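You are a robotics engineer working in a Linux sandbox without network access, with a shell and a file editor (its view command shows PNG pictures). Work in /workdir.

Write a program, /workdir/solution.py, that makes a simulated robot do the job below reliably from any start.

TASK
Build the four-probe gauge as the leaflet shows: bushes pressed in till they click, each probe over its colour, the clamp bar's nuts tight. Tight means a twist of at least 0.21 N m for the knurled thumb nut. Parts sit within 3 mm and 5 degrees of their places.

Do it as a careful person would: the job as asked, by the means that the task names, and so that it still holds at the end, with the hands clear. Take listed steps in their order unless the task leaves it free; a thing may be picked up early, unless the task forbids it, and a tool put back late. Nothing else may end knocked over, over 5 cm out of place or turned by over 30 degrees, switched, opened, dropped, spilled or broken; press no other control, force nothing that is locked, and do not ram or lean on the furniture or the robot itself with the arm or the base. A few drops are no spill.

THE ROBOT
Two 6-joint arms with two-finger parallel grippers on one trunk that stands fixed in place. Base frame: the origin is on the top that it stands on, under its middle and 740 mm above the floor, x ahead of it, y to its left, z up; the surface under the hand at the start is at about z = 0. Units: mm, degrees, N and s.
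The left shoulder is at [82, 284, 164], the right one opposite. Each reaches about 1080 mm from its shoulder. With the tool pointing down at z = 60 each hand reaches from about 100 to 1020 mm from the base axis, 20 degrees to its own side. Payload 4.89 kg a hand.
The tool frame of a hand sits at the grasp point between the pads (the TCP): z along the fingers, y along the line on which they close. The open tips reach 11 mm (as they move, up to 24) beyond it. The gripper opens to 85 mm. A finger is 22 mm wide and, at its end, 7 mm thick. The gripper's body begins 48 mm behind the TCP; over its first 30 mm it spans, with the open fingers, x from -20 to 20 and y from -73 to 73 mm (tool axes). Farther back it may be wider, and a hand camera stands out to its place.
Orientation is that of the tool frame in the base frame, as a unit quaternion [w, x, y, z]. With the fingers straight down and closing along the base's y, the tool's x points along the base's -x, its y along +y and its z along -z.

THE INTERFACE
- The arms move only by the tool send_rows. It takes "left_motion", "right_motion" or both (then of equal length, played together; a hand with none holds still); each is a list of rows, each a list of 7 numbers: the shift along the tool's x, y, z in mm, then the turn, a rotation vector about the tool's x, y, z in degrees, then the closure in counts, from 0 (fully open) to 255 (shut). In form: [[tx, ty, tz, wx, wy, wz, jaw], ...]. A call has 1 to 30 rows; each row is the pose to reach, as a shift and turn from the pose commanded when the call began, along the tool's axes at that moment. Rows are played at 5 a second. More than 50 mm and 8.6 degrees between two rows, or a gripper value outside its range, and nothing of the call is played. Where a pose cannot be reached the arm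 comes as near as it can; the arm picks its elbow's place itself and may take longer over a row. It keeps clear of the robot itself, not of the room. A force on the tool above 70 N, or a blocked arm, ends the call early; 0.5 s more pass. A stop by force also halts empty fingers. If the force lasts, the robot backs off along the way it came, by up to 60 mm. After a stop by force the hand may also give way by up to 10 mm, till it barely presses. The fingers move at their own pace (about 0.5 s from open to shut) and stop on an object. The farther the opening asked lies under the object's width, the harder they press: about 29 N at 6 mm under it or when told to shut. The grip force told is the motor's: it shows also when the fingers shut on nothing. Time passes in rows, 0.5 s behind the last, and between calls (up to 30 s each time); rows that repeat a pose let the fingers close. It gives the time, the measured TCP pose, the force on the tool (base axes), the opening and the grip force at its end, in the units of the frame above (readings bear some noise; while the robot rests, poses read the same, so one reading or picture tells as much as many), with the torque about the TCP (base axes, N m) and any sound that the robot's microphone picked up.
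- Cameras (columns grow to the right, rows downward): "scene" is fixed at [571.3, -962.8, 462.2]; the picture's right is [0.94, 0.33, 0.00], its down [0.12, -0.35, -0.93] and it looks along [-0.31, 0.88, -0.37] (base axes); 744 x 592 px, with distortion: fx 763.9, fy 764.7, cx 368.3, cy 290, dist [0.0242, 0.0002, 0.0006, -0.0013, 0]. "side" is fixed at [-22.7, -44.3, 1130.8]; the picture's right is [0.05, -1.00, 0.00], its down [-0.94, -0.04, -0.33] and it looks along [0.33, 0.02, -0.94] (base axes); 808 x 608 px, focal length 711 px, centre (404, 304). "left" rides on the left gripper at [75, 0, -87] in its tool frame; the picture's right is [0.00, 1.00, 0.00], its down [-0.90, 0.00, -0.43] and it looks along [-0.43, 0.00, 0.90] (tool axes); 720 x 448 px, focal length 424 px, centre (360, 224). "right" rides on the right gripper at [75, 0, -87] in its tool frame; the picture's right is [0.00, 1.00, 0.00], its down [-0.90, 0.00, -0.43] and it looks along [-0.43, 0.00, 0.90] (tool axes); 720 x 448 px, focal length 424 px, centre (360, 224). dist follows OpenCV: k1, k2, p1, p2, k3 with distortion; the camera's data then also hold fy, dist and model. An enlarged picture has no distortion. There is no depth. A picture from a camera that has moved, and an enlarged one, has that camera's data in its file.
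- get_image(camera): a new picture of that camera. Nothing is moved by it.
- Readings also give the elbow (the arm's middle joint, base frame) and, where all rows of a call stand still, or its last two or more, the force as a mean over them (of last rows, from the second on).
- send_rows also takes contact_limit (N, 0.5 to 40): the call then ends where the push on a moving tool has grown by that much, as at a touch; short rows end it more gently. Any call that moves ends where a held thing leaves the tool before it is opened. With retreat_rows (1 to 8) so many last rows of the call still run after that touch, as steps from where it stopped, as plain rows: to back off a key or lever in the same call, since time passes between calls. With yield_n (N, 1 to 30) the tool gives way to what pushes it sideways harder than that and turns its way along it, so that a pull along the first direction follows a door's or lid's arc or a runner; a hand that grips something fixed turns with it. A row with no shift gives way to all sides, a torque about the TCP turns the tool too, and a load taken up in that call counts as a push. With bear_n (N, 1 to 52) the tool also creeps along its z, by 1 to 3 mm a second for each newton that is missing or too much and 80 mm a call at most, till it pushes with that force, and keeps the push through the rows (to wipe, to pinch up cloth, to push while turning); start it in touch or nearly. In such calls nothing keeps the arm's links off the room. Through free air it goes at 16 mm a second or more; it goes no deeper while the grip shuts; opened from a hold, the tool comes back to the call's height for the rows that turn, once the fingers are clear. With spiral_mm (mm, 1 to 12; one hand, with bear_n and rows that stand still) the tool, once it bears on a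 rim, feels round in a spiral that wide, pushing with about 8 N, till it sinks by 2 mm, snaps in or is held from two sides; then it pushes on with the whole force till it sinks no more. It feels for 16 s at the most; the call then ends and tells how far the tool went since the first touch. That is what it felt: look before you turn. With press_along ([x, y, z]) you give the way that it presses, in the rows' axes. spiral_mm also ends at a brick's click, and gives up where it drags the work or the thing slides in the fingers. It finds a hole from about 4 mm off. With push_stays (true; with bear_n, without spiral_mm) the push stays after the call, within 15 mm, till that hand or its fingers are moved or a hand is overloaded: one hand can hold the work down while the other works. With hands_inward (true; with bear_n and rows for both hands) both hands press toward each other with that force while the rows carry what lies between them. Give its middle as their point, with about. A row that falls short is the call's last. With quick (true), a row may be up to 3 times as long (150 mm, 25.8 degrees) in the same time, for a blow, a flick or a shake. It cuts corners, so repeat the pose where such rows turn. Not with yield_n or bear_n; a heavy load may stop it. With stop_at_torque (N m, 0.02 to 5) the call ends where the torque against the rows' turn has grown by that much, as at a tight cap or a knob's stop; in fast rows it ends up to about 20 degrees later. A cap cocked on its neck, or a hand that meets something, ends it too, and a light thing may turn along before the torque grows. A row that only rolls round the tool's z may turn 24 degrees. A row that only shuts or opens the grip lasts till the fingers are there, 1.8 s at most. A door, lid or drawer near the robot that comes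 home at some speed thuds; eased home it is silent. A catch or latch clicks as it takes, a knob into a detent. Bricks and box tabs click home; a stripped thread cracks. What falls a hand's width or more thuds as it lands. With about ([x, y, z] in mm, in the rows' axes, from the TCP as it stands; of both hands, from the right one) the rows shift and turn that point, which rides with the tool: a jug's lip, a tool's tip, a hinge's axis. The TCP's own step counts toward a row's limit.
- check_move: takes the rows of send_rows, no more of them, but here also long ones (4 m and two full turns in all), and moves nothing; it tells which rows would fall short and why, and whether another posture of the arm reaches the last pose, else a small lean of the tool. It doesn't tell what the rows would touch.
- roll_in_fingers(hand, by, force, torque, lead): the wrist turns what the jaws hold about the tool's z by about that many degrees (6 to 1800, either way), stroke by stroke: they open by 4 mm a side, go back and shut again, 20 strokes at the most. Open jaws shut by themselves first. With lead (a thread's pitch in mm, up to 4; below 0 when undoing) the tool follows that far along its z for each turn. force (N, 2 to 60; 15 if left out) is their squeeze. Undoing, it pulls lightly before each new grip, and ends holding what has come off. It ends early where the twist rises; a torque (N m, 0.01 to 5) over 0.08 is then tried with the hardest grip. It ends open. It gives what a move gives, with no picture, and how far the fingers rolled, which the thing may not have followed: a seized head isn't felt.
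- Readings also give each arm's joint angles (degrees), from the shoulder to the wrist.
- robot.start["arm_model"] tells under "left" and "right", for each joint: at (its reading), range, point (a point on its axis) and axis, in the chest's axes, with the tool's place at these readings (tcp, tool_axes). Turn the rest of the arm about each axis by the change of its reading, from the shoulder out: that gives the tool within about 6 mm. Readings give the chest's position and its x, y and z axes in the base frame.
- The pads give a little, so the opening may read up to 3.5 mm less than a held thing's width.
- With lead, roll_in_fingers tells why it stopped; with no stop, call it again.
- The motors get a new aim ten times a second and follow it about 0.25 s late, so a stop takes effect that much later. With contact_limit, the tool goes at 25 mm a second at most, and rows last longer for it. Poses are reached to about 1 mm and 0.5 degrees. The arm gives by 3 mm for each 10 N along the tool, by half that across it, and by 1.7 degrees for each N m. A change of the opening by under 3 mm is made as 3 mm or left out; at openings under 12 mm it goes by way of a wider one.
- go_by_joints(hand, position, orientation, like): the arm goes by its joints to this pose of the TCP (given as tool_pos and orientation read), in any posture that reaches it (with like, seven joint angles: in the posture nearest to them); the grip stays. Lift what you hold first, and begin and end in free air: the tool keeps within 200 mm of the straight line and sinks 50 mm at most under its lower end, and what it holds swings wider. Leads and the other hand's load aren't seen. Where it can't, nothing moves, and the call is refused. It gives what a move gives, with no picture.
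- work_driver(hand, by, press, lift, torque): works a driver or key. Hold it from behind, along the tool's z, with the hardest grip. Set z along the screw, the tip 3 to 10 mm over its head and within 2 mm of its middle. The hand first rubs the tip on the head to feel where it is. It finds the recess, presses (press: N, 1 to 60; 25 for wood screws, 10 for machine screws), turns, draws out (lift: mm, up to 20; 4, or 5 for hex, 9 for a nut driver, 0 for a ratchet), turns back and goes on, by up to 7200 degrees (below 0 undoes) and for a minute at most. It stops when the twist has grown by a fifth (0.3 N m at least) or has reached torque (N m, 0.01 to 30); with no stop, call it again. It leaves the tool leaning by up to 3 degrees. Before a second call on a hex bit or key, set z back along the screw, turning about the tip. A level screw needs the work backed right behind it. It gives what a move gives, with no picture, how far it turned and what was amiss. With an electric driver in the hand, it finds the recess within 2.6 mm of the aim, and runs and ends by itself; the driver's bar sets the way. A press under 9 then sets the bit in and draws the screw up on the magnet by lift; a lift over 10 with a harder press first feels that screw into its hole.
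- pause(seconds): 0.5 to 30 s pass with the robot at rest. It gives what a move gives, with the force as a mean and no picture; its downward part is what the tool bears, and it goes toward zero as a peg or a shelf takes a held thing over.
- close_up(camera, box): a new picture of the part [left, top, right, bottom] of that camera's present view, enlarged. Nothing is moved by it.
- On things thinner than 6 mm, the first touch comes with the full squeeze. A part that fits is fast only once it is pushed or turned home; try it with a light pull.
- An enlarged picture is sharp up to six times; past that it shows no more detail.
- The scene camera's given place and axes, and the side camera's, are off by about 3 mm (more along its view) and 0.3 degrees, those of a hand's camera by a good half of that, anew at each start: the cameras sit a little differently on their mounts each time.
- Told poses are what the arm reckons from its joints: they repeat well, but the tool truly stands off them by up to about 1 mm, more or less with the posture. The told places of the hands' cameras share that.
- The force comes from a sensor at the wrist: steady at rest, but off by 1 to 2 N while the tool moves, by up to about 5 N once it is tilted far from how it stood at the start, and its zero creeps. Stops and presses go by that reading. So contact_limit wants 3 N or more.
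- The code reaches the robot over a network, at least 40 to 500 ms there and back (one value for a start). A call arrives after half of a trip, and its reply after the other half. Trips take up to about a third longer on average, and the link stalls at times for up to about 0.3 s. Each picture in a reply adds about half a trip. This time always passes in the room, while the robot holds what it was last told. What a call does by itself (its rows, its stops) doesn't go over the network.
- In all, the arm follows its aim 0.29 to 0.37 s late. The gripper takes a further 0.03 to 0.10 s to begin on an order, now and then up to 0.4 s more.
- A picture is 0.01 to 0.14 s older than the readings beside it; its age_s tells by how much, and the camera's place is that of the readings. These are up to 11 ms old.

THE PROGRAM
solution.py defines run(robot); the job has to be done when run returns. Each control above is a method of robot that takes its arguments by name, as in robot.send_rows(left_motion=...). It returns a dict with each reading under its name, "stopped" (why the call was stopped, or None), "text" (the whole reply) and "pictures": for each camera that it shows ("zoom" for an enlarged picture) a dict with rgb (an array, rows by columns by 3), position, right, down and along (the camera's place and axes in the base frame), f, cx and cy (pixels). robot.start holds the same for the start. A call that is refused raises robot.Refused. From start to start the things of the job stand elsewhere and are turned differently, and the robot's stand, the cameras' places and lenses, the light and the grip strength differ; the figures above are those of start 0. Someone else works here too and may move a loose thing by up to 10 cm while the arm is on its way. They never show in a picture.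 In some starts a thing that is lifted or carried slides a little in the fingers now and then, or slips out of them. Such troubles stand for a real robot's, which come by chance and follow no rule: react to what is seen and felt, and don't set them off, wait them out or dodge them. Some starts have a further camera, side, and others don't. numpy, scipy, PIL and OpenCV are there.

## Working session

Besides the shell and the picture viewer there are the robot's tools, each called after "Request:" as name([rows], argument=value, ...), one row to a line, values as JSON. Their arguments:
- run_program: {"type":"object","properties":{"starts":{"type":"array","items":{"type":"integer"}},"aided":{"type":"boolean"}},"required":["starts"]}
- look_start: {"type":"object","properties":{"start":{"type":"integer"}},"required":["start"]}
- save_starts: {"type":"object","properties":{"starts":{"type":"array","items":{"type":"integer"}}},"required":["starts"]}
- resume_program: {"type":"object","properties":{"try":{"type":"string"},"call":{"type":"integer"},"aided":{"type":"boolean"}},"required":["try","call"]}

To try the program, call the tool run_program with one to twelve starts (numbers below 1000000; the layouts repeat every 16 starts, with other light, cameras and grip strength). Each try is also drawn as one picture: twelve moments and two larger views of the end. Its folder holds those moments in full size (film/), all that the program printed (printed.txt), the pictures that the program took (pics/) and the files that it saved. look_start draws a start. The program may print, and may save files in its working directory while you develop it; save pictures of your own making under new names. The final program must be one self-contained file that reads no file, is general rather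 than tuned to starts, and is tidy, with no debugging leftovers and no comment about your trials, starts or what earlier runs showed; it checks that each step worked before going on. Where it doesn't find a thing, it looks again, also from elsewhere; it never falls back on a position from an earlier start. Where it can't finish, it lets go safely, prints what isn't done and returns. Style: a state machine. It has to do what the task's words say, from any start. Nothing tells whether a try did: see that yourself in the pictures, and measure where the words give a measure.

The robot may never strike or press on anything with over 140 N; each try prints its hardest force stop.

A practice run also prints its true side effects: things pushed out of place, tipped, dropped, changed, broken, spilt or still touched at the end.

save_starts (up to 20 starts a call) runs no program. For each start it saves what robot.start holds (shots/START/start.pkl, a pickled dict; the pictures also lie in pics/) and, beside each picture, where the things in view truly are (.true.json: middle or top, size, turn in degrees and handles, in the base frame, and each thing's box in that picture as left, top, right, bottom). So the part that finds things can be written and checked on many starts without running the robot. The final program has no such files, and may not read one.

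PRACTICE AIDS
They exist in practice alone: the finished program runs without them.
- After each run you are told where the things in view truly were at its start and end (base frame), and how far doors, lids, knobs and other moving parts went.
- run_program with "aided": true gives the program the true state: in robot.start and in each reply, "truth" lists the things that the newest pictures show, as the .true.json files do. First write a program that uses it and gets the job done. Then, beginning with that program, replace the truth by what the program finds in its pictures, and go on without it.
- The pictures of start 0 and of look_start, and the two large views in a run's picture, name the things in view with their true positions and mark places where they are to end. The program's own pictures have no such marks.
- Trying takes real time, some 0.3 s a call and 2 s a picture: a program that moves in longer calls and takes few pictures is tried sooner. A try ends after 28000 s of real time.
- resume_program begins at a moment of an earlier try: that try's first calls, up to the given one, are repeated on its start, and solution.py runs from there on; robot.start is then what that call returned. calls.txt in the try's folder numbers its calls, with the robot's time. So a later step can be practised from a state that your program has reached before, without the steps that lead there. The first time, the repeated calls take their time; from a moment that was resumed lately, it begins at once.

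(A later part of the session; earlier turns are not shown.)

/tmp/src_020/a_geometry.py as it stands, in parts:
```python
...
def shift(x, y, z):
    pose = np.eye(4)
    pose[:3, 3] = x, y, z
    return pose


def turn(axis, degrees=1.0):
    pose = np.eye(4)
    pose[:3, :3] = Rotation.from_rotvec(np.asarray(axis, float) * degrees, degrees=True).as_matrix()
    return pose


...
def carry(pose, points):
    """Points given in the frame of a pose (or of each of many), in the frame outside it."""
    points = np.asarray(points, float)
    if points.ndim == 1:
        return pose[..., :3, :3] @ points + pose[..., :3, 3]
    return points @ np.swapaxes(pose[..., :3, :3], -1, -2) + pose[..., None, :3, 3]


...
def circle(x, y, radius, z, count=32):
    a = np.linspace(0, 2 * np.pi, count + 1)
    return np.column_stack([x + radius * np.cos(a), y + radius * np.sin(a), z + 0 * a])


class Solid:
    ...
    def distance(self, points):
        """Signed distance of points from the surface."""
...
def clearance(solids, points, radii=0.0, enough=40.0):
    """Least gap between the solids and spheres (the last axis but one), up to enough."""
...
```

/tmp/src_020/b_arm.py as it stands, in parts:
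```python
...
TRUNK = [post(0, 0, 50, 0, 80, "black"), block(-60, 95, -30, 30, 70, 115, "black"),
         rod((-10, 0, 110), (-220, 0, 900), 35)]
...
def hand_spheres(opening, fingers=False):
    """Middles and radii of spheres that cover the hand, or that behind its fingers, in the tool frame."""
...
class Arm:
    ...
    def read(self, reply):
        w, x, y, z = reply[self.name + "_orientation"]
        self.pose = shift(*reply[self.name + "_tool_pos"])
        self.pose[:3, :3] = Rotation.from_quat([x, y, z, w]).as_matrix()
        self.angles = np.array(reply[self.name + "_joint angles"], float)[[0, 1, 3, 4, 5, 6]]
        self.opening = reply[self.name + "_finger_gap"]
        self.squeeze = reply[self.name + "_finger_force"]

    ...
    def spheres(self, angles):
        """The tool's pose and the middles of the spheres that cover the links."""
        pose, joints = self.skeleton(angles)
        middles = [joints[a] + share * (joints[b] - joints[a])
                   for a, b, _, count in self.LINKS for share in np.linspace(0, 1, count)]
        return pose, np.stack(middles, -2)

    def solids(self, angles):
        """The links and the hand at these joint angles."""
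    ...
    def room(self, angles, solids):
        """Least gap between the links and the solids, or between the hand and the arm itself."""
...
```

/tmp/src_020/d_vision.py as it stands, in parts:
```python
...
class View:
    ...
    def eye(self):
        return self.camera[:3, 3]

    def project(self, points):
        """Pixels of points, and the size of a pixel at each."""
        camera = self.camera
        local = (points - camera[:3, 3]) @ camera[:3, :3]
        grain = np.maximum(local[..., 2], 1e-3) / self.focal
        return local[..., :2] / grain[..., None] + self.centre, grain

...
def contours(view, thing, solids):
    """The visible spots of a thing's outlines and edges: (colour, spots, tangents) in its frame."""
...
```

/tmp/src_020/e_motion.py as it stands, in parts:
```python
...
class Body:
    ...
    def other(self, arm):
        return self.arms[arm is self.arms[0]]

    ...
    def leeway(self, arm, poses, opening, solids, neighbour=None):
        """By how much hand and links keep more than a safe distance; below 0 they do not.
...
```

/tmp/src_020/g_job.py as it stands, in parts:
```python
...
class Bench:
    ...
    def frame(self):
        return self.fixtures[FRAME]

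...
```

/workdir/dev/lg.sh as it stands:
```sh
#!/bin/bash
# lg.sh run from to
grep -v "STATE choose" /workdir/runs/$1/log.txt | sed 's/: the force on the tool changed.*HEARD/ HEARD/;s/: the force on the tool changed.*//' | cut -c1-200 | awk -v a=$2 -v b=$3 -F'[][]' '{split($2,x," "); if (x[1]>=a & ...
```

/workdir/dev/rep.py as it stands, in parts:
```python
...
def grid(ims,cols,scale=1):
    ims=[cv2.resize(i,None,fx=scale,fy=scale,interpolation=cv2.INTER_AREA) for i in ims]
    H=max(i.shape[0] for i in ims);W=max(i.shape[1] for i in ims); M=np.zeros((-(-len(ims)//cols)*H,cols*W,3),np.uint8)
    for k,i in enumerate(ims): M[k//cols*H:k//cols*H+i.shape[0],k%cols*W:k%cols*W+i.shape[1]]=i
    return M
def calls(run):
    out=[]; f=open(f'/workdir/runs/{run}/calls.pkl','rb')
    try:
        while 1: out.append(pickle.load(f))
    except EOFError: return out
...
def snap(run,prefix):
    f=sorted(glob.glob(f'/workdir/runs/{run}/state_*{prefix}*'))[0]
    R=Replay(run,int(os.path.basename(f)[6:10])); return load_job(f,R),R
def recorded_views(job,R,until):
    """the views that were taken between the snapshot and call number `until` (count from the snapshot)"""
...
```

```bash
cd /workdir; dev/lg.sh 020_start4 0 200 | grep -v "fit refit\|  part 0\." | head -70;  dev/lg.sh 020_start4 560 780 | grep -v "fit refit" | head -120
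```

```text
[   0     0s] STATE withdraw None
[   2     5s] STATE survey None
[  28    66s] STATE calibrate None
[  39   111s]       fit calibrate q 0.61 moved [-0.9  1.  -0. ] 0.0deg frame [213.8 -84.5  -0. ] tilt 0 (err [-0.2 -0.5 -0. ] true tilt 0)
[  47   134s] TROUBLE the left arm's move ended early: it fell short
[  47   134s] STATE recover None
[  47   135s] STATE survey None
[  73   206s] STATE calibrate None
[  82   235s]       fit calibrate q 0.61 moved [ 0.2 -0.1 -0. ] 0.1deg frame [213.8 -84.6  -0. ] tilt 0 (err [-0.2 -0.6 -0. ] true tilt 0)
[  90   260s] TROUBLE the left arm's move ended early: it fell short
[  90   260s] STATE recover None
[  90   260s] STATE survey None
[ 115   320s] STATE calibrate None
[ 124   350s]       fit calibrate q 0.61 moved [ 0.1 -0.4  0. ] 0.1deg frame [213.7 -84.4   0. ] tilt 0 (err [-0.3 -0.4  0. ] true tilt 0)
[ 133   377s]       fit calibrate q 0.59 moved [0.6 0.4 0. ] 0.3deg frame [214.3 -84.    0. ] tilt 0 (err [0.3 0.  0. ] true tilt 0)
[ 133   384s] mounts [array([ 74.74,  -1.  , -86.19]), array([ 76.02,  -0.18, -88.9 ])] ['blue probe at -60 mm', 'green probe at -20 mm', 'yellow probe at +20 mm', 'red probe at +60 mm']
[ 133   384s] STATE list_parts None
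[ 133   439s] STATE examine bush at -60 mm
[ 139   481s] STATE pick bush at -60 mm
[ 139   538s]       grasp 56.8s left cost 8.3 direct False w 22.0 open 35.0 tilt 10 lean 170 camside False at [ 5.    0.   21.89] tcp [170.9   24.33  27.12]
[ 143   578s]       fit pick q 0.82 moved [0.7 0.1 0.2] 0.3deg bush [172.7  24.9   4.9] tilt 180 (err [ 0.7 -0.1 -0.1] true tilt 180)
[ 145   585s]     send_rows left {'contact_limit': 6} [171.5, 24.4, 27.0] F [0.0, -0.1, 0.5] gap 35.1 0.0  
[ 147   592s]     send_rows left {'contact_limit': 25} [171.4, 24.1, 67.0] F [-0.3, -0.5, -0.5] gap 21.5 34.1  
[ 148   597s] STATE lay_out bush at -60 mm
[ 151   614s]     send_rows left {'contact_limit': 5} [400.2, 374.2, 22.8] F [1.8, -0.3, -2.5] gap 21.5 34.3  
[ 154   622s] STATE examine bush at -60 mm
[ 160   637s] STATE pick bush at -60 mm
[ 160   639s]       grasp 1.8s left cost 2.2 direct True w 22.0 open 35.0 tilt 60 lean 15 camside True at [-5.    0.   17.89] tcp [389.12 393.13  25.05]
[ 163   650s]       fit pick q 0.80 moved [ 0.  -0.2  0.1] 0.2deg bush [392.4 380.4  11.9] tilt 75 (err [ 0.3 -0.1 -0.2] true tilt 75)
[ 165   656s]     send_rows left {'contact_limit': 6} [389.4, 393.5, 24.5] F [-3.8, -0.9, -0.6] gap 35.1 0.1  
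[ 167   663s]     send_rows left {'contact_limit': 25} [389.2, 393.3, 64.7] F [-3.5, -0.8, -2.1] gap 22.0 33.8  
[ 168   668s] STATE insert bush at -60 mm
[ 172   687s]       load [-3.92  0.12 18.03] axis [-0.26  0.   -0.97] lean 15.1 [0.79] bush [231.5 -93.2 178.7] tilt 0 (err [-0.5 -0.1 -0.3] true tilt 1)
[ 175   693s]       load [-3.93  0.13 18.04] axis [-0.26  0.   -0.97] lean 15.1 [0.8] bush [231.8 -92.6 178.3] tilt 0 (err [-0.2 -0.5  0.3] true tilt 1)
[ 178   700s]       load [-3.93  0.12 18.04] axis [-0.26  0.   -0.97] lean 15.1 [0.81] bush [233.1 -93.1 179. ] tilt 0 (err [ 0.1 -0.1  0. ] true tilt 1)
[ 181   708s]       load [-3.89  0.12 17.97] axis [-0.27  0.   -0.96] lean 15.4 [0.82] bush [232.8 -93.2 103. ] tilt 0 (err [-0.2 -0.2 -0. ] true tilt 1)
[ 183   717s]     send_rows left {'contact_limit': 7} [239.2, -88.6, 97.9] F [-0.4, -0.2, 2.4] gap 22.0 34.2  
[ 186   724s] STATE confirm bush at -20 mm
[ 188   727s]       fit depth_in q 0.84 moved [-0.5 -0.7  0.5] 0.1deg bush [232.1 -93.6  77. ] tilt 0 (err [ 0.1 -0.6 -1. ] true tilt 0)
[ 188   727s] STATE press bush at -20 mm
[ 191   739s]     send_rows left {'contact_limit': 34.0} [232.3, -92.9, 105.3] F [0.4, 0.0, 1.2] gap 0.0 28.4 STOP stopped in row 18 (left hand) HEARD snap
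[ 193   743s] STATE examine bush at -60 mm
[ 199   764s] STATE pick bush at -60 mm
[ 199   768s]       grasp 3.6s left cost 0.2 direct True w 22.0 open 35.0 tilt 2 lean 0 camside False at [ 0.   -0.   16.89] tcp [267.42 211.79  43.83]
[ 560  1898s] STATE insert clamp bar at +0 mm
[ 563  1906s]       load [-0.25 -0.1  36.05] axis [ 0.01  0.01 -1.  ] lean 0.7 [0.93] clamp bar [213.6 -85.1 159. ] tilt 1 (err [-0.5 -0.2  0. ] true tilt 0)
[ 566  1911s]       load [-0.28 -0.08 36.06] axis [ 0.01  0.01 -1.  ] lean 0.7 [0.9] clamp bar [214.6 -85.1 144.4] tilt 0 (err [-0.5 -0.2  0.4] true tilt 0)
[ 568  1920s]     send_rows right {'contact_limit': 7} [214.4, -84.8, 157.8] F [0.3, 0.2, -1.1] gap 49.9 34.3  
[ 569  1924s]     send_rows right {'contact_limit': 10} [214.6, -84.6, 148.3] F [0.8, -1.1, 3.6] gap 49.9 34.2  
[ 572  1930s] STATE confirm clamp bar at +0 mm
[ 574  1933s]       fit depth_in q 0.84 moved [ 0.5 -0.3  0.4] 0.1deg clamp bar [214.2 -84.9 112.3] tilt 0 (err [-0.7  0.1  0.3] true tilt 0)
[ 574  1933s] STATE examine nut at -102 mm
[ 580  1950s]       part 0.82 nut [ 347.1 -380.2   17.9] tilt 2 (err [ 0.1 -0.1 -0.1] true tilt 0)
[ 580  1950s]       part 0.82 nut [ 347.1 -380.2   17.9] tilt 2 (err [ 0.1 -0.1 -0.1] true tilt 0)
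[ 580  1950s] STATE pick nut at -102 mm
[ 580  1952s]       grasp 1.3s right cost 0.1 direct True w 28.0 open 41.0 tilt 0 lean 2 camside False at [-0.   0.  16.5] tcp [ 347.12 -380.23   34.43]
[ 584  1966s]       fit pick q 0.62 moved [ 0.2 -0.2 -0.9] 1.5deg nut [ 347.3 -380.4   17. ] tilt 1 (err [ 0.3 -0.4 -1. ] true tilt 0)
[ 586  1973s]     send_rows right {'contact_limit': 6} [347.8, -380.6, 34.6] F [-0.1, 0.7, -0.1] gap 41.2 0.1  
[ 588  1980s]     send_rows right {'contact_limit': 25} [347.2, -380.5, 74.3] F [0.5, 0.3, -1.5] gap 28.1 33.5  
[ 589  1984s] STATE insert nut at -102 mm
[ 592  1991s]       load [-0.3  -0.1  17.34] axis [-0.02  0.   -1.  ] lean 0.9 [0.78] nut [ 304.6 -129.2  167.9] tilt 1 (err [ 0.6  0.7 -0.1] true tilt 1)
[ 595  1996s]       load [-0.19 -0.14 17.22] axis [-0.02  0.   -1.  ] lean 1.0 [0.79] nut [ 304.8 -130.6  153.4] tilt 0 (err [-0.2  0.4 -0.6] true tilt 2)
[ 597  2004s]     send_rows right {'contact_limit': 7} [305.4, -130.0, 154.1] F [0.0, -0.2, 1.1] gap 27.5 33.7 STOP stopped in row 13 (right hand)
[ 599  2014s]     send_rows right {'contact_limit': 4} [304.9, -129.9, 155.1] F [1.1, 0.1, -0.5] gap 27.5 33.8 STOP stopped in row 9 (right hand)
[ 601  2023s]     send_rows right {'contact_limit': 4} [305.5, -130.4, 154.5] F [-1.0, 0.5, -0.7] gap 27.5 33.9 STOP stopped in row 8 (right hand)
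[ 605  2033s] STATE confirm nut at -102 mm
[ 607  2035s]       fit depth_in q 0.83 moved [0.9 0.  6.1] 1.5deg nut [ 306.2 -129.7  135.5] tilt 2 (err [ 0.2  0.3 -1.5] true tilt 0)
[ 607  2035s]       fit depth_in q 0.81 moved [ 0.9 -0.   2.5] 1.6deg nut [ 306.2 -129.7  135.6] tilt 2 (err [ 0.2  0.3 -1.4] true tilt 0)
[ 607  2035s]       fit depth_in q 0.83 moved [ 0.8 -0.1 -1. ] 1.5deg nut [ 306.1 -129.8  135.9] tilt 2 (err [ 0.1  0.2 -1.1] true tilt 0)
[ 607  2035s] STATE tighten nut at -102 mm
[ 610  2042s]     send_rows right {'contact_limit': 6} [305.2, -129.5, 155.7] F [0.2, 0.2, -0.1] gap 39.7 0.0  
[ 611  2154s]     roll_in_fingers right {'hand': 'right', 'by': 1800.0, 'torque': 0.3, 'lead': 1.25} [305.2, -130.0, 152.0] F [0.1, 1.2, -0.7] gap 41.2 0.0  
[ 611  2154s]        rolled 1070.0 7
[ 612  2281s]     roll_in_fingers right {'hand': 'right', 'by': 1800.0, 'torque': 0.3, 'lead': 1.25} [304.8, -130.8, 149.3] F [0.0, 0.7, 0.3] gap 41.2 0.1  
[ 612  2281s]        rolled 900.0 6
[ 613  2352s]     roll_in_fingers right {'hand': 'right', 'by': 910.0, 'torque': 0.3, 'lead': 1.25} [304.6, -131.2, 147.9] F [0.2, 0.0, -0.1] gap 41.2 0.0 STOP the twist at the wrist rose to the torqu
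[ 613  2352s]        rolled 253.0 4
[ 614  2355s] STATE examine nut at +102 mm
[ 620  2367s]       part 0.63 nut [ 168.  -277.5    9.8] tilt 42 (err [-0.7  0.2 -3.7] true tilt 42)
[ 620  2367s]       part 0.77 nut [ 168.5 -278.    13.6] tilt 43 (err [-0.2 -0.2  0.1] true tilt 42)
[ 620  2367s] STATE pick nut at +102 mm
[ 620  2369s]       grasp 1.2s right cost 6.4 direct False w 28.0 open 41.0 tilt 22 lean 62 camside True at [ 5.  -0.  17.5] tcp [ 169.87 -275.44   31.59]
[ 624  2386s]       fit pick q 0.68 moved [0.3 0.7 0.1] 0.5deg nut [ 168.8 -277.3   13.8] tilt 43 (err [0.1 0.4 0.3] true tilt 42)
[ 626  2392s]     send_rows right {'contact_limit': 6} [169.8, -274.8, 31.8] F [-0.2, 1.1, -1.1] gap 41.2 0.1  
[ 628  2399s]     send_rows right {'contact_limit': 25} [170.0, -275.0, 71.5] F [0.2, 0.3, -2.2] gap 27.5 34.0  
[ 629  2403s] STATE lay_out nut at +102 mm
[ 632  2428s]     send_rows right {'contact_limit': 5} [467.1, 341.2, 29.2] F [0.4, -0.7, 0.2] gap 27.5 34.1  
[ 635  2436s] STATE examine nut at +102 mm
[ 643  2468s]       part 0.83 nut [470.1 343.    9.9] tilt 2 (err [ 0.1  0.1 -0.1] true tilt 0)
[ 643  2468s]       part 0.42 nut [474.  346.4  14.6] tilt 4 (err [4.1 3.5 4.6] true tilt 0)
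[ 643  2468s] STATE pick nut at +102 mm
[ 643  2481s]       grasp 13.1s left cost 5.1 direct False w 28.0 open 41.0 tilt 0 lean 2 camside False at [-0.   0.  16.5] tcp [470.13 343.04  26.43]
[ 646  2499s]       fit pick q 0.47 moved [-0.1 -0.5 -0.8] 1.5deg nut [470.  342.6   9.1] tilt 0 (err [ 0.  -0.4 -0.9] true tilt 0)
[ 648  2505s]     send_rows left {'contact_limit': 6} [470.0, 343.0, 26.9] F [0.5, -0.3, -0.1] gap 40.9 0.0  
[ 650  2512s]     send_rows left {'contact_limit': 25} [469.3, 342.6, 66.8] F [-0.2, -0.3, -1.5] gap 27.3 33.7  
[ 651  2516s] STATE lay_out nut at +102 mm
[ 654  2531s]     send_rows left {'contact_limit': 5} [474.5, 345.2, 28.2] F [0.1, -0.3, -0.6] gap 27.3 34.5  
[ 657  2537s] STATE examine nut at +102 mm
[ 663  2551s]       part 0.81 nut [474.5 345.    9.7] tilt 1 (err [ 0.5 -0.  -0.3] true tilt 0)
[ 663  2551s]       part 0.81 nut [474.5 345.    9.8] tilt 1 (err [ 0.5 -0.  -0.2] true tilt 0)
[ 663  2551s] STATE pick nut at +102 mm
[ 663  2563s]       grasp 12.2s left cost 5.1 direct False w 28.0 open 41.0 tilt 0 lean 1 camside True at [ 0.   0.  16.5] tcp [474.51 344.95  26.22]
[ 666  2585s]       fit pick q 0.54 moved [-0.4  0.5 -0.5] 0.5deg nut [474.1 345.4   9.2] tilt 2 (err [ 0.1  0.5 -0.8] true tilt 0)
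[ 668  2592s]     send_rows left {'contact_limit': 6} [474.0, 345.7, 26.2] F [0.3, -0.6, 0.2] gap 40.9 0.0  
[ 670  2600s]     send_rows left {'contact_limit': 25} [474.4, 345.4, 66.3] F [0.2, -0.6, -1.0] gap 27.3 34.2  
[ 671  2604s] STATE lay_out nut at +102 mm
[ 674  2621s]     send_rows left {'contact_limit': 5} [475.0, 346.0, 27.9] F [0.1, 0.3, -0.2] gap 27.3 34.3  
[ 677  2627s] TROUBLE the nut has been laid out again and again
[ 677  2627s] STATE recover nut at +102 mm
[ 677  2627s] STATE survey nut at +102 mm
[ 702  2672s] STATE list_parts nut at +102 mm
[ 702  2672s]       part 0.78 nut [477.4 345.5  10.1] tilt 4 (err [-0.7 -0.6  0.1] true tilt 0)
[ 702  2673s] STATE examine nut at +102 mm
[ 709  2695s]       part 0.82 nut [477.6 345.9  10. ] tilt 1 (err [-0.4 -0.1 -0. ] true tilt 0)
[ 709  2695s]       part 0.82 nut [477.6 345.9  10. ] tilt 1 (err [-0.4 -0.1 -0. ] true tilt 0)
[ 709  2695s] STATE pick nut at +102 mm
[ 709  2705s]       grasp 9.5s left cost 5.2 direct False w 28.0 open 41.0 tilt 0 lean 1 camside False at [ 0.  -0.  16.5] tcp [477.75 345.95  26.47]
[ 712  2720s]       fit pick q 0.46 moved [-0.2 -0.5 -0.7] 0.9deg nut [477.5 345.4   9.2] tilt 1 (err [-0.6 -0.6 -0.8] true tilt 0)
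[ 714  2726s]     send_rows left {'contact_limit': 6} [478.0, 345.8, 26.9] F [0.7, 0.0, 0.2] gap 40.9 0.0  
[ 716  2734s]     send_rows left {'contact_limit': 25} [477.9, 345.7, 66.5] F [0.6, -0.2, -1.2] gap 27.3 33.7  
[ 717  2738s] STATE lay_out nut at +102 mm
[ 720  2751s]     send_rows left {'contact_limit': 5} [474.9, 345.2, 27.6] F [0.4, -0.5, -0.4] gap 27.3 33.8  
[ 723  2757s] TROUBLE the nut has been laid out again and again
[ 723  2757s] STATE recover nut at +102 mm
[ 723  2757s] STATE survey nut at +102 mm
[ 748  2800s] STATE list_parts nut at +102 mm
[ 748  2801s]       part 0.81 nut [474.4 344.8  10.3] tilt 5 (err [-0.7 -0.2  0.3] true tilt 0)
[ 748  2801s] STATE examine nut at +102 mm
[ 755  2822s]       part 0.83 nut [475.4 345.   10. ] tilt 2 (err [ 0.3  0.  -0. ] true tilt 0)
[ 755  2822s]       part 0.82 nut [475.3 345.   10. ] tilt 1 (err [ 0.3  0.  -0. ] true tilt 0)
[ 755  2822s] STATE pick nut at +102 mm
[ 755  2841s]       grasp 18.9s left cost 5.2 direct False w 28.0 open 41.0 tilt 1 lean 1 camside False at [ 0.   0.  16.5] tcp [475.73 345.13  26.46]
[ 759  2869s]       fit pick q 0.53 moved [-0.3 -0.5 -0.7] 0.9deg nut [475.1 344.5   9.2] tilt 1 (err [ 0.1 -0.6 -0.8] true tilt 0)
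[ 761  2876s]     send_rows left {'contact_limit': 6} [475.9, 344.7, 26.4] F [-0.1, -0.5, -0.2] gap 40.9 0.1  
[ 763  2884s]     send_rows left {'contact_limit': 25} [475.2, 344.5, 66.4] F [-0.1, 0.2, -1.3] gap 28.1 34.1  
[ 764  2888s] STATE lay_out nut at +102 mm
[ 767  2902s]     send_rows left {'contact_limit': 5} [475.5, 345.4, 27.5] F [0.1, -0.8, -0.3] gap 28.1 34.2  
[ 770  2907s] TROUBLE the nut has been laid out again and again
[ 770  2907s] STATE recover nut at +102 mm
[ 770  2907s] STATE survey nut at +102 mm
```

```bash
cd /workdir; for r in runs/0*; do [ -f $r/log.txt ] && grep -H "send_rows.*left the tool" $r/log.txt | cut -c1-140; done; ls runs; grep -n "^ *27[4-9]\|^ *280" runs/020_start0/calls.txt | cut -c1-200
```

```text
runs/016_start8/log.txt:[ 180   358s]     send_rows left {} [373.9, 262.3, 194.9] F [0.5, 0.5, 0.1] gap 14.0 0.9 STOP stopped in row 8 (left
runs/016_start9/log.txt:[ 439   843s]     send_rows left {} [501.9, 322.7, 92.7] F [0.6, -0.2, 0.6] gap 60.1 0.1 STOP stopped in row 7 (left
runs/020_start0/log.txt:[  93   383s]     send_rows left {} [306.0, 114.2, 159.4] F [0.2, -0.1, 0.0] gap 13.9 0.0 STOP stopped in row 5 (lef
runs/020_start0/log.txt:[ 214   876s]     send_rows left {} [480.6, 244.1, 186.1] F [-1.3, -1.1, 0.1] gap 13.6 0.1 STOP stopped in row 8 (le
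runs/020_start0/log.txt:[ 275  1232s]     send_rows left {} [457.7, 344.7, 184.2] F [-4.8, -0.9, 2.2] gap 13.9 0.0 STOP stopped in row 5 (le
002_start0
003_start13
004_start9
005_start13
006_start12
007_start12
008_start0
008_start1
008_start2
008_start3
009_start10
009_start11
009_start12
009_start13
009_start14
009_start15
009_start4
009_start5
009_start6
009_start7
009_start8
009_start9
011_start0
011_start1
011_start2
011_start4
012_start2
013_start0
013_start2
013_start3
013_start4
014_start2
015_start1
015_start5
015_start6
015_start7
016_start10
016_start11
016_start8
016_start9
017_start11
018_start11
019_start11
020_start0
020_start12
020_start13
020_start14
020_start15
020_start2
020_start3
020_start4
274:274 719.6 s send_rows
275:275 721.4 s send_rows
276:276 725.7 s send_rows
277:277 726.0 s get_image
278:278 728.7 s send_rows
279:279 729.0 s get_image
280:280 731.5 s send_rows
```

View /workdir/runs/020_start0/film.png

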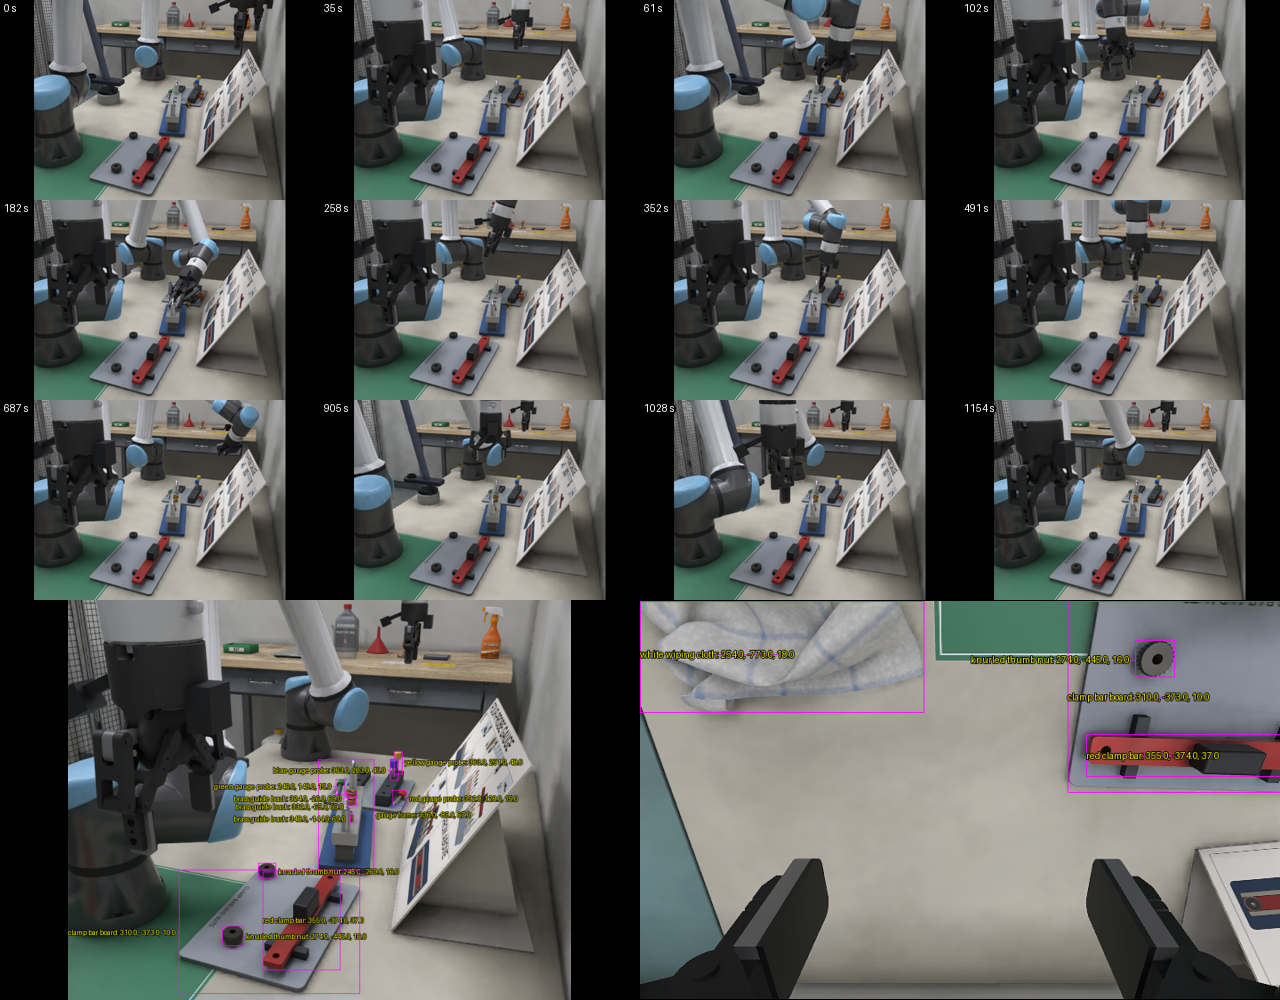

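```bash
cd /workdir; export OMP_NUM_THREADS=1 OPENBLAS_NUM_THREADS=1; cat > /tmp/h.py <<'E'
exec(open('/workdir/dev/rep.py').read())
ims=[]
for run in ('020_start0','020_start4','020_start12','020_start13','020_start14','020_start3'):
    job,R=snap(run,'calibrate'); v=max(job.views,key=lambda v:v.eye[1]-0.01*v.eye[0])
    im=v.rgb.astype(np.uint8).copy()
    for y in range(350,601,25):
        for x in range(150,600,25):
            p=v.project(np.array([x,y,0.]))[0]
            cv2.circle(im,tuple(p.astype(int)),2,(255,0,0) if y==500 else (0,255,0) if y%100==0 else (0,0,255),-1)
    ims.append(im)
cv2.imwrite('/workdir/v/a.png',grid(ims,2)[...,::-1])
E
python3 /tmp/h.py
```

```text
(no output)
```

View /workdir/v/a.png

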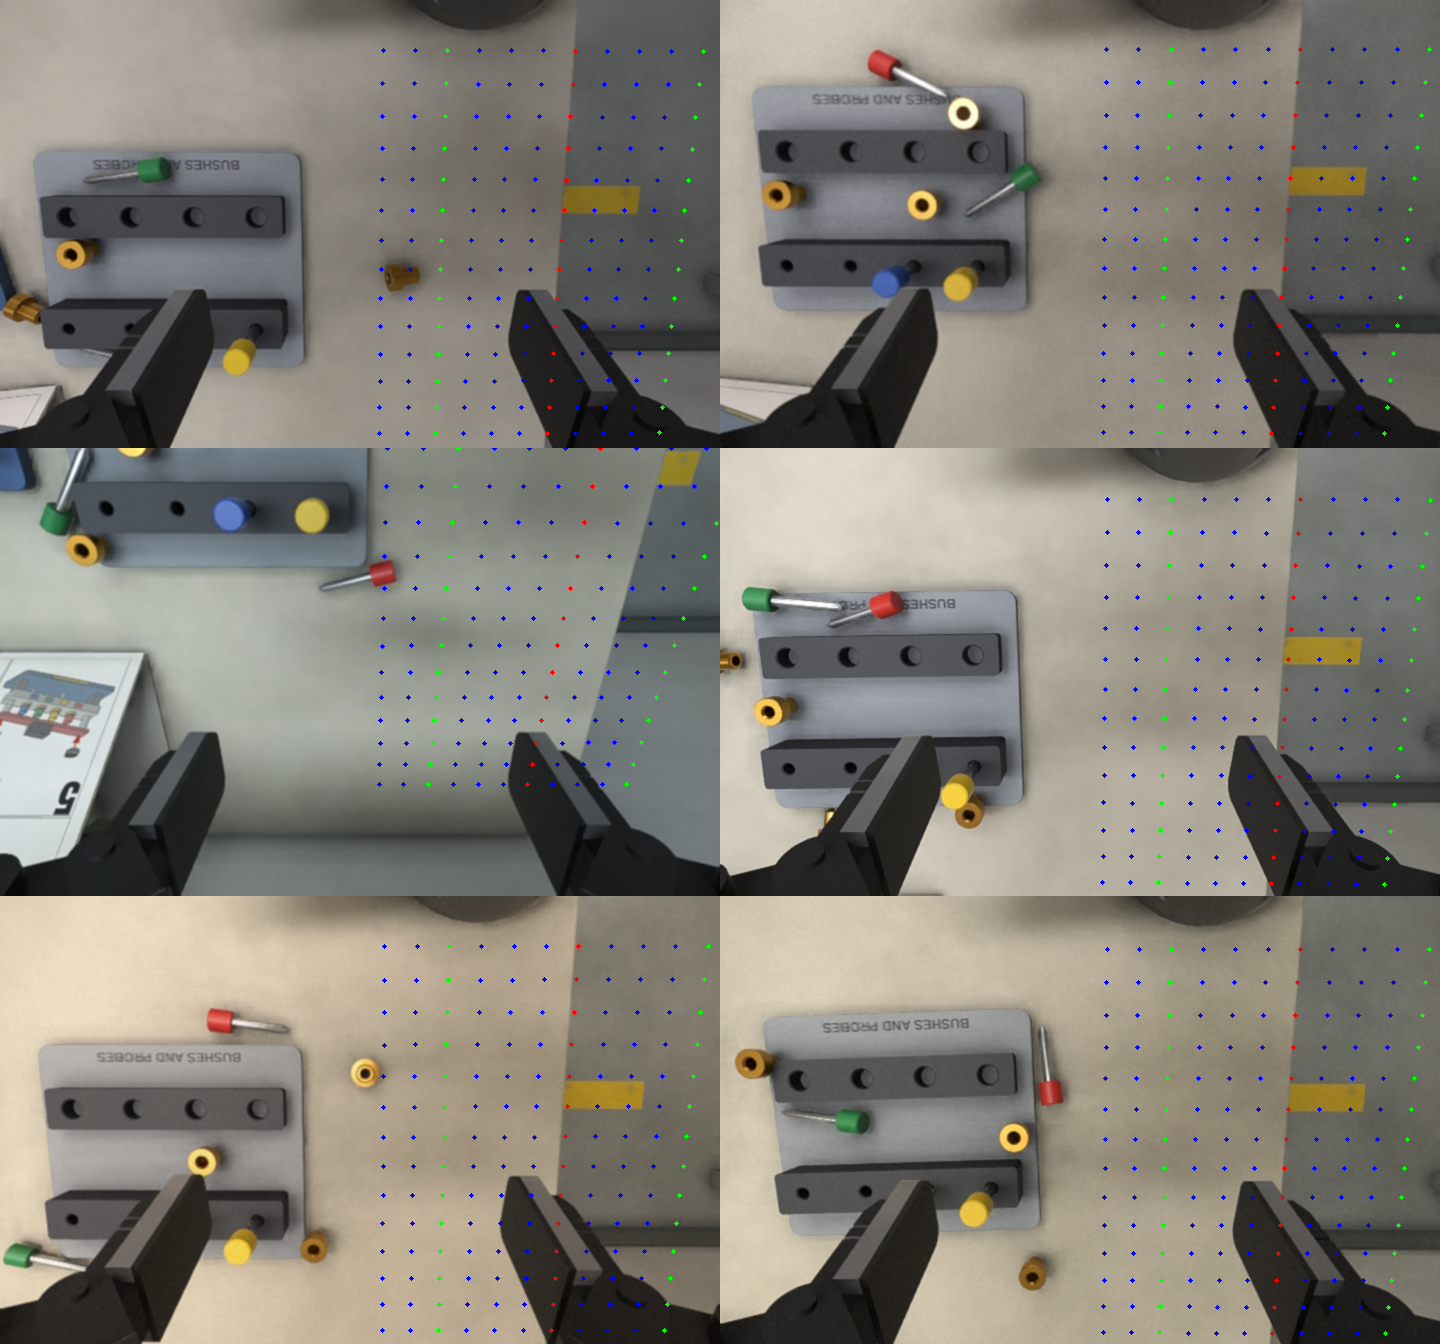

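```bash
cd /workdir; for r in 15 12 14 3; do echo == $r; grep -v "STATE choose" runs/020_start$r/log.txt | cut -c1-210 | grep -B7 -A9 "TROUBLE" | grep -v "fit refit.*\(board\|leaflet\)"; done
```

```text
== 15
[ 290  1010s] STATE pick red probe at +60 mm
[ 290  1011s]       grasp 1.2s left cost 5.0 direct True w 18.0 open 26.0 tilt 20 lean 60 camside True at [ 8.87 -0.   22.57] tcp [382.06 301.32  36.51]
[ 293  1020s]       fit pick q 0.73 moved [-0.3 -0.  -0.4] 0.8deg red probe [389.9 287.5  17.9] tilt 79 (err [-0.1 -0.1 -0.2] true tilt 81)
[ 295  1026s]     send_rows left {'contact_limit': 6} [381.9, 301.0, 36.8] F [0.3, -0.1, 0.1] gap 26.0 0.1  
[ 297  1034s]     send_rows left {'contact_limit': 25} [381.4, 301.2, 77.1] F [0.4, 0.2, -1.0] gap 17.6 20.2  
[ 298  1038s] STATE insert red probe at +60 mm
[ 301  1053s]       fit refit q 0.18 moved [-0.1  0.2 -0. ] 0.1deg frame [ 282.9 -141.8   -0. ] tilt 0 (err [-0.1  0.2 -0. ] true tilt 0)
[ 301  1053s] TROUBLE the frame is not where it was
[ 301  1053s] STATE recover red probe at +60 mm
[ 301  1053s] STATE survey red probe at +60 mm
[ 326  1123s]       fit refit q 0.68 moved [-0.1 -0.2  0.5] 0.0deg frame [ 283.  -142.2    0.5] tilt 0 (err [-0.  -0.2  0.5] true tilt 0)
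[ 326  1123s] STATE list_parts red probe at +60 mm
[ 326  1126s]       part 0.72 green probe [216.1 248.4  11.7] tilt 91 (err [ 0.9  1.  -1. ] true tilt 96)
[ 326  1127s]       part 0.84 nut [ 402.2 -335.6   17.6] tilt 4 (err [ 0.1 -0.6 -0.4] true tilt 0)
== 12
[ 367  1180s] STATE examine nut at -102 mm
[ 373  1196s]       part 0.71 nut [ 271.7 -331.4   17.9] tilt 2 (err [-0.2  0.7 -0.1] true tilt 0)
[ 373  1197s]       part 0.71 nut [ 271.7 -331.4   17.9] tilt 2 (err [-0.2  0.7 -0.1] true tilt 0)
[ 373  1197s] STATE pick nut at -102 mm
[ 373  1197s]       grasp 0.9s right cost 0.5 direct True w 28.0 open 41.0 tilt 10 lean 12 camside False at [-5.   0.  16.5] tcp [ 271.26 -333.38   34.98]
[ 377  1213s]       fit pick q 0.02 moved [ 0.1 -0.1 -0. ] 0.0deg nut [ 271.9 -331.5   17.8] tilt 2 (err [20.9 47.6 -0.2] true tilt 2)
[ 377  1213s] TROUBLE the nut is not where it was
[ 377  1213s] STATE recover nut at -102 mm
[ 378  1218s]     send_rows right {'contact_limit': 25} [271.2, -333.8, 184.3] F [-0.7, 0.7, 0.3] gap 40.7 0.1  
[ 378  1218s] STATE survey nut at -102 mm
[ 403  1264s]       fit refit q 0.86 moved [-1.2 -0.6  0.5] 0.0deg frame [257.  -31.4   0.5] tilt 0 (err [-1.  -0.4  0.5] true tilt 0)
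[ 403  1264s] STATE list_parts nut at -102 mm
[ 403  1265s]       part 0.65 nut [ 212.7 -234.1   18.2] tilt 5 (err [-0.3  1.1  0.2] true tilt 0)
== 14
[  48   178s] STATE examine bush at -60 mm
[  54   210s]       part 0.85 bush [249.5 334.3   4.7] tilt 180 (err [-0.5  0.3 -0.3] true tilt 180)
[  54   210s]       part 0.85 bush [249.5 334.3   4.7] tilt 180 (err [-0.5  0.3 -0.3] true tilt 180)
[  54   210s] STATE pick bush at -60 mm
[  54   260s]       grasp 49.3s left cost 8.4 direct False w 22.0 open 35.0 tilt 20 lean 160 camside False at [ 8.   -0.   21.89] tcp [249.5  334.29  28.03]
[  58   300s]       fit pick q 0.01 moved [-0.  0.  0.] 0.0deg bush [249.5 334.3   4.7] tilt 180 (err [-52.5 -11.7  -0.3] true tilt 180)
[  58   300s] TROUBLE the bush is not where it was
[  58   300s] STATE recover bush at -60 mm
[  59   306s]     send_rows left {'contact_limit': 25} [249.6, 334.2, 184.5] F [-0.2, 0.6, -1.4] gap 35.2 0.2  
[  59   306s] STATE survey bush at -60 mm
[  84   358s]       fit refit q 0.67 moved [-0.2 -0.  -0.1] 0.0deg frame [276.4 -74.9  -0.1] tilt 0 (err [-0.6  0.1 -0.1] true tilt 0)
[  84   361s] STATE list_parts bush at -60 mm
[  84   367s]       part 0.90 bush [414.3 135.1  20.3] tilt 1 (err [-0.6  0.2 -0.7] true tilt 0)
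== 3
[  48   166s] STATE examine bush at -60 mm
[  54   200s]       part 0.69 bush [411.4 289.8  20.2] tilt 0 (err [ 0.4  0.8 -0.8] true tilt 0)
[  54   200s]       part 0.68 bush [411.4 289.7  20.2] tilt 0 (err [ 0.4  0.8 -0.8] true tilt 0)
[  54   200s] STATE pick bush at -60 mm
[  54   205s]       grasp 4.3s left cost 0.1 direct True w 22.0 open 35.0 tilt 0 lean 0 camside True at [ 0.    0.   16.89] tcp [411.44 289.75  37.07]
[  57   213s]       fit pick q 0.01 moved [ 0. -0.  0.] 0.0deg bush [411.4 289.7  20.2] tilt 0 (err [-53.6 -33.2  -0.8] true tilt 4)
[  57   213s] TROUBLE the bush is not where it was
[  57   213s] STATE recover bush at -60 mm
[  58   219s]     send_rows left {'contact_limit': 25} [411.0, 289.7, 182.0] F [-0.1, 0.5, -0.3] gap 35.2 0.0  
[  58   219s] STATE survey bush at -60 mm
[  83   265s]       fit refit q 0.72 moved [-0.1 -0.   0.2] 0.0deg frame [314.5 -45.3   0.2] tilt 0 (err [0.5 0.7 0.2] true tilt 0)
[  83   266s] STATE list_parts bush at -60 mm
[  83   270s]       part 0.74 bush [339.4   5.7  10.6] tilt 76 (err [-0.3  0.9 -1.3] true tilt 75)
```

```bash
cd /workdir; export OMP_NUM_THREADS=1 OPENBLAS_NUM_THREADS=1; dev/lg.sh 020_start15 326 350 | grep -v "part 0"; cat > /tmp/h.py <<'E'
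exec(open('/workdir/dev/rep.py').read())
run='020_start15'
job,R=snap(run,'0298_insert'); views=recorded_views(job,R,3)
ims=[]
for v in views:
    im=v.rgb.astype(np.uint8).copy(); n=0
    for c,s,t in contours(v,job.bench.frame,job.bench.solids(job.bench.frame)):
        n+=len(s)
        for p in v.project(carry(job.bench.frame.pose,s))[0]: cv2.circle(im,tuple(p.astype(int)),1,(0,255,0),-1)
    ims.append(im); print(n)
cv2.imwrite('/workdir/v/a.png',grid(ims,1)[...,::-1])
E
python3 /tmp/h.py; grep -h "fit refit.* frame" runs/020*/log.txt runs/016*/log.txt | awk '{for(i=1;i<=NF;i++) if($i=="q") print $(i+1)}' | sort -n | head -20 | tr '\n' ' '
```

```text
[ 326  1123s]       fit refit q 0.68 moved [-0.1 -0.2  0.5] 0.0deg frame [ 283.  -142.2    0.5] tilt 0 (err [-0.  -0.2  0.5] true tilt 0)
[ 326  1123s]       fit refit q 0.65 moved [-0.4  0.5 -0.2] 0.1deg bush board [317.8 179.   -0.2] tilt 0
[ 326  1123s]       fit refit q 0.55 moved [-0.4  0.4 -0.1] 0.0deg bar board [ 309.1 -356.3   -0.1] tilt 0 (err [ 0.1 -0.3 -0.1] true tilt 0)
[ 326  1123s]       fit refit q 0.97 moved [0.1 0.  0.1] 0.1deg leaflet [ 561.3 -144.9    0.1] tilt 0 (err [ 28.7   1.9 -25.7] true tilt 0)
[ 326  1123s] STATE list_parts red probe at +60 mm
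[ 326  1128s] STATE insert red probe at +60 mm
[ 330  1154s]       fit refit q 0.44 moved [-0.1  0.3 -0. ] 0.1deg frame [ 282.9 -141.9   -0. ] tilt 0 (err [-0.1  0.1 -0. ] true tilt 0)
[ 333  1158s]       load [ 8.56 -0.07 23.48] axis [-0.85 -0.01 -0.53] lean 57.7 [0.87] red probe [ 222.6 -143.7  210.5] tilt 1 (err [-0.2 -0.1  0.5] true tilt 2)
[ 335  1164s]       fit refit q 0.67 moved [ 0.3 -0.1 -0. ] 0.2deg frame [ 283.2 -142.    -0. ] tilt 0 (err [ 0.2 -0.  -0. ] true tilt 0)
[ 338  1168s]       load [ 8.64 -0.04 23.37] axis [-0.85 -0.01 -0.53] lean 58.0 [0.84] red probe [ 223.1 -143.1  144.2] tilt 0 (err [0.1 1.1 0.2] true tilt 1)
[ 340  1178s]     send_rows left {'contact_limit': 7} [226.0, -128.0, 141.8] F [2.7, 0.1, 0.3] gap 17.6 21.0  
[ 341  1190s]     send_rows left {'contact_limit': 4} [226.0, -127.9, 109.9] F [2.3, -0.4, 1.7] gap 17.6 20.4  
[ 344  1198s] STATE confirm red probe at +60 mm
[ 346  1203s]       fit refit q 0.66 moved [-0.   0.3  0.1] 0.3deg frame [ 283.2 -141.7    0.1] tilt 0 (err [0.2 0.3 0.1] true tilt 0)
[ 346  1203s]       fit depth_in q 0.82 moved [ 0.2 -0.7 -0.5] 0.3deg red probe [ 223.4 -143.7   89.5] tilt 0 (err [ 0.5 -0.8 -0.5] true tilt 0)
[ 346  1203s] STATE examine green probe at -20 mm
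3
0.18 0.37 0.37 0.42 0.42 0.42 0.43 0.44 0.45 0.45 0.49 0.49 0.52 0.52 0.52 0.52 0.52 0.52 0.52 0.52 
```

View /workdir/v/a.png

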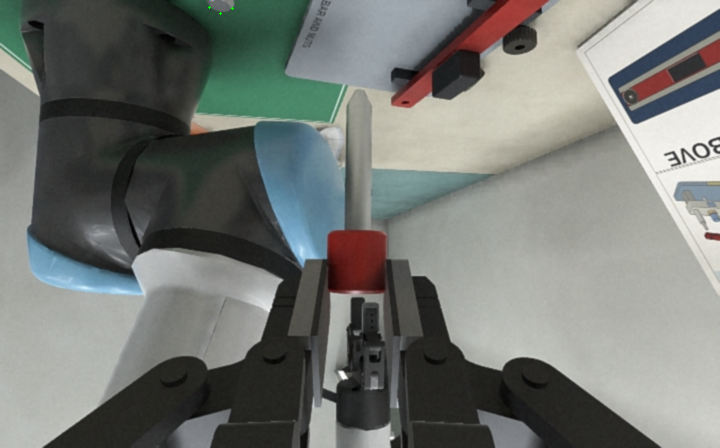

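```bash
cd /workdir; export OMP_NUM_THREADS=1 OPENBLAS_NUM_THREADS=1; cat > /tmp/h.py <<'E'
exec(open('/workdir/dev/rep.py').read())
C=calls('020_start4')
for i in (44,45,46,47,87,88,89,90):
    n,kw,r=C[i-1]
    if n=='send_rows':
        print(i,len(kw['left_motion']),np.round(kw['left_motion'][-1],1)); print(r['text'][:900] if i in (47,90) else (r['left_tool_pos'],r['left_joint angles'],r['clock']))
E
python3 /tmp/h.py
```

```text
45 4 [-19.7 -32.1   4.3  -1.4  -0.   -6.2   0. ]
([166.5, -22.6, 189.4], [59.1, -8.4, 0.0, 125.5, 128.9, 89.5, -2.3], 93.7)
47 26 [-125.2  -15.     9.2  -12.5    3.7 -159.7    0. ]
clock: 99.5
left_tool_pos: [215.9, -130.1, 207.1]
left_orientation: [0.012, 0.712, -0.702, 0.024]
left_wrist_force: [-0.2, 0.3, 0.5]
left_wrist_torque: [-0.04, 0.0, 0.0]
left_finger_gap: 85.3
left_finger_force: 0.0
left_joint angles: [60.4, 10.3, 0.0, 100.4, 113.7, 89.4, 151.2]
left_elbow: [90.9, 349.9, 582.1]
left hand out of reach, approached as far as the arm can: row 24 (row 24: the arm would meet the other arm; short by 5.0 mm and 5.0 degrees)
right_tool_pos: [320.7, -609.4, 270.0]
right_orientation: [0.0, -0.001, 1.0, -0.001]
right_wrist_force: [-0.2, 0.7, -0.6]
right_wrist_torque: [-0.11, -0.01, 0.0]
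right_finger_gap: 85.3
right_finger_force: 0.1
right_joint angles: [-60.6, -27.8, 0.0, 121.9, 94.2, 90.0, -60.7]
right_elbow: [-31.0, -244.1, 540.0]
left joints allow a turn about the tool's z of: [320.0, -20.0]
chest position: [0.1, -0.1, 163.9]
chest axes: [[1.0, 0.0, 0.0], [0.0, 1.
88 4 [-15.1 -17.7   3.3   1.1  -0.    5.3   0. ]
([166.5, -22.5, 190.1], [59.1, -8.5, 0.0, 125.5, 129.0, 89.6, -2.3], 199.9)
90 26 [-125.2  -15.2    9.6  -12.6    3.7 -159.6    0. ]
clock: 205.6
left_tool_pos: [212.6, -126.2, 203.5]
left_orientation: [-0.012, -0.681, 0.732, -0.025]
left_wrist_force: [0.1, -0.7, 0.7]
left_wrist_torque: [0.1, 0.02, -0.01]
left_finger_gap: 85.3
left_finger_force: 0.1
left_joint angles: [60.4, 9.8, 0.0, 101.7, 114.7, 89.3, 146.3]
left_elbow: [90.1, 354.0, 583.1]
left hand out of reach, approached as far as the arm can: row 23 (row 23: the arm would meet the other arm; short by 4.0 mm and 4.0 degrees)
right_tool_pos: [320.0, -609.7, 270.9]
right_orientation: [0.001, 0.001, 1.0, 0.0]
right_wrist_force: [-0.2, 1.0, -0.2]
right_wrist_torque: [-0.16, -0.03, -0.02]
right_finger_gap: 85.3
right_finger_force: 0.1
right_joint angles: [-60.8, -27.9, 0.0, 121.8, 94.0, 89.9, -60.7]
right_elbow: [-31.2, -242.9, 539.8]
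left joints allow a turn about the tool's z of: [320.0, -30.0]
chest position: [0.1, -0.1, 163.9]
chest axes: [[1.0, 0.0, 0.0], [0.0,
```

```bash
cd /workdir; export OMP_NUM_THREADS=1 OPENBLAS_NUM_THREADS=1; cat > /tmp/h.py <<'E'
exec(open('/workdir/dev/rep.py').read())
job,R=snap('020_start4','calibrate'); C=calls('020_start4'); body=job.body; L,Rr=body.arms
for i in (47,90):
    r=C[i-1][2]; L.read(r); Rr.read(r)
    robot=Rr.solids(Rr.angles)
    m,rad=hand_spheres(85,True); m=carry(L.pose,m)
    for k,s in enumerate(robot):
        d=s.distance(m)-rad
        pose,mid=L.spheres(L.angles); d2=s.distance(mid)-L.RADII
        if min(d.min(),d2.min())<70: print(i,'solid',k,'hand',d.min().round(1),d.argmin(),'links',d2.min().round(1),d2.argmin())
    print(body.leeway(L,L.pose[None],85,[]))
    # path
    L.read(C[i-3][2]); p0=L.pose
    rows=C[i-1][1]['left_motion']; P=np.array([p0@shift(*w[:3])@turn(w[3:6]) for w in rows]); print(body.leeway(L,P,85,[]).round(0))
E
python3 /tmp/h.py; grep -l "fell short" runs/*/log.txt
```

```text
47 solid 2 hand 26.7 16 links 48.8 39
47 solid 3 hand 75.6 15 links 35.3 39
[2.52]
[16. 16. 16. 16. 16. 16. 16. 16. 16. 16. 16. 16. 16. 16. 16. 16. 16. 16. 14.  8.  4.  2.  2.  3.  4.  4.]
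90 solid 2 hand 22.8 16 links 49.6 39
90 solid 3 hand 77.0 15 links 35.3 39
[-1.04]
[16. 16. 16. 16. 16. 16. 16. 16. 16. 16. 16. 16. 16. 16. 16. 16. 16. 16. 11.  4.  0. -1. -0.  2.  4.  4.]
runs/015_start7/log.txt
runs/016_start8/log.txt
runs/016_start9/log.txt
runs/020_start4/log.txt
```

```bash
cd /workdir; export OMP_NUM_THREADS=1 OPENBLAS_NUM_THREADS=1; cat > /tmp/h.py <<'E'
exec(open('/workdir/dev/rep.py').read())
import re
for run in [os.path.basename(p) for p in sorted(glob.glob('/workdir/runs/01[56]*')+glob.glob('/workdir/runs/020*'))]:
    job,R=snap(run,'calibrate'); C=R.calls; body=job.body; L,Rr=body.arms
    low=[]
    for i,(n,kw,r) in enumerate(C):
        if n!='send_rows': continue
        L.read(r); Rr.read(r); a=L if 'left_motion' in kw else Rr; o=body.other(a)
        m,rad=hand_spheres(a.opening,True); m=carry(a.pose,m); mid=a.spheres(a.angles)[1]
        g=(float(clearance(o.solids(o.angles),m,rad,90)),float(clearance(o.solids(o.angles),mid[8:],a.RADII[8:],90)),float(clearance(TRUNK,m,rad,90)),float(clearance(TRUNK,mid[8:],a.RADII[8:],90)),float(a.room(a.angles,[])))
        t=re.search('out of reach.*',r['text'])
        if t: print(run,i+1,np.round(g),t.group(0)[40:200])
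        else: low.append(g)
    print(run,'least fine',np.min(low,0).round())
E
python3 /tmp/h.py
```

```text
015_start1 least fine [32. 52. 53. 38. 30.]
015_start5 least fine [30. 44. 39. 87. 39.]
015_start6 least fine [69. 42. 31. 41. 26.]
015_start7 64 [90. 90. 90. 90. 17.] rm can: row 7 (row 7: the arm would meet the robot's body; short by 13.0 mm and 0.0 degrees)
015_start7 least fine [48. 38. 56. 36. 10.]
016_start10 least fine [90. 52. 34. 53. 33.]
016_start11 least fine [69. 61. 73. 38. 30.]
016_start8 least fine [70. 62. 47. 80. 33.]
016_start9 least fine [70. 35. 38. 44. 40.]
020_start0 least fine [66. 90. 90. 49. 40.]
020_start12 317 [90. 40. 90. 90. 40.] rm can: row 20 (row 20: the arm would meet the other arm; short by 3.0 mm and 1.0 degrees)
020_start12 least fine [90. 46. 54. 74. 37.]
020_start13 least fine [71. 58. 44. 27. 31.]
020_start14 least fine [59. 55. 39. 31. 36.]
020_start15 least fine [37. 30. 76. 37. 40.]
020_start2 least fine [44. 51. 57. 60. 35.]
020_start3 least fine [85. 68. 56. 28. 38.]
020_start4 47 [27. 35. 90. 90. 40.] rm can: row 24 (row 24: the arm would meet the other arm; short by 5.0 mm and 5.0 degrees)
020_start4 90 [23. 35. 90. 90. 40.] rm can: row 23 (row 23: the arm would meet the other arm; short by 4.0 mm and 4.0 degrees)
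020_start4 least fine [57. 32. 30. 30. 31.]
```

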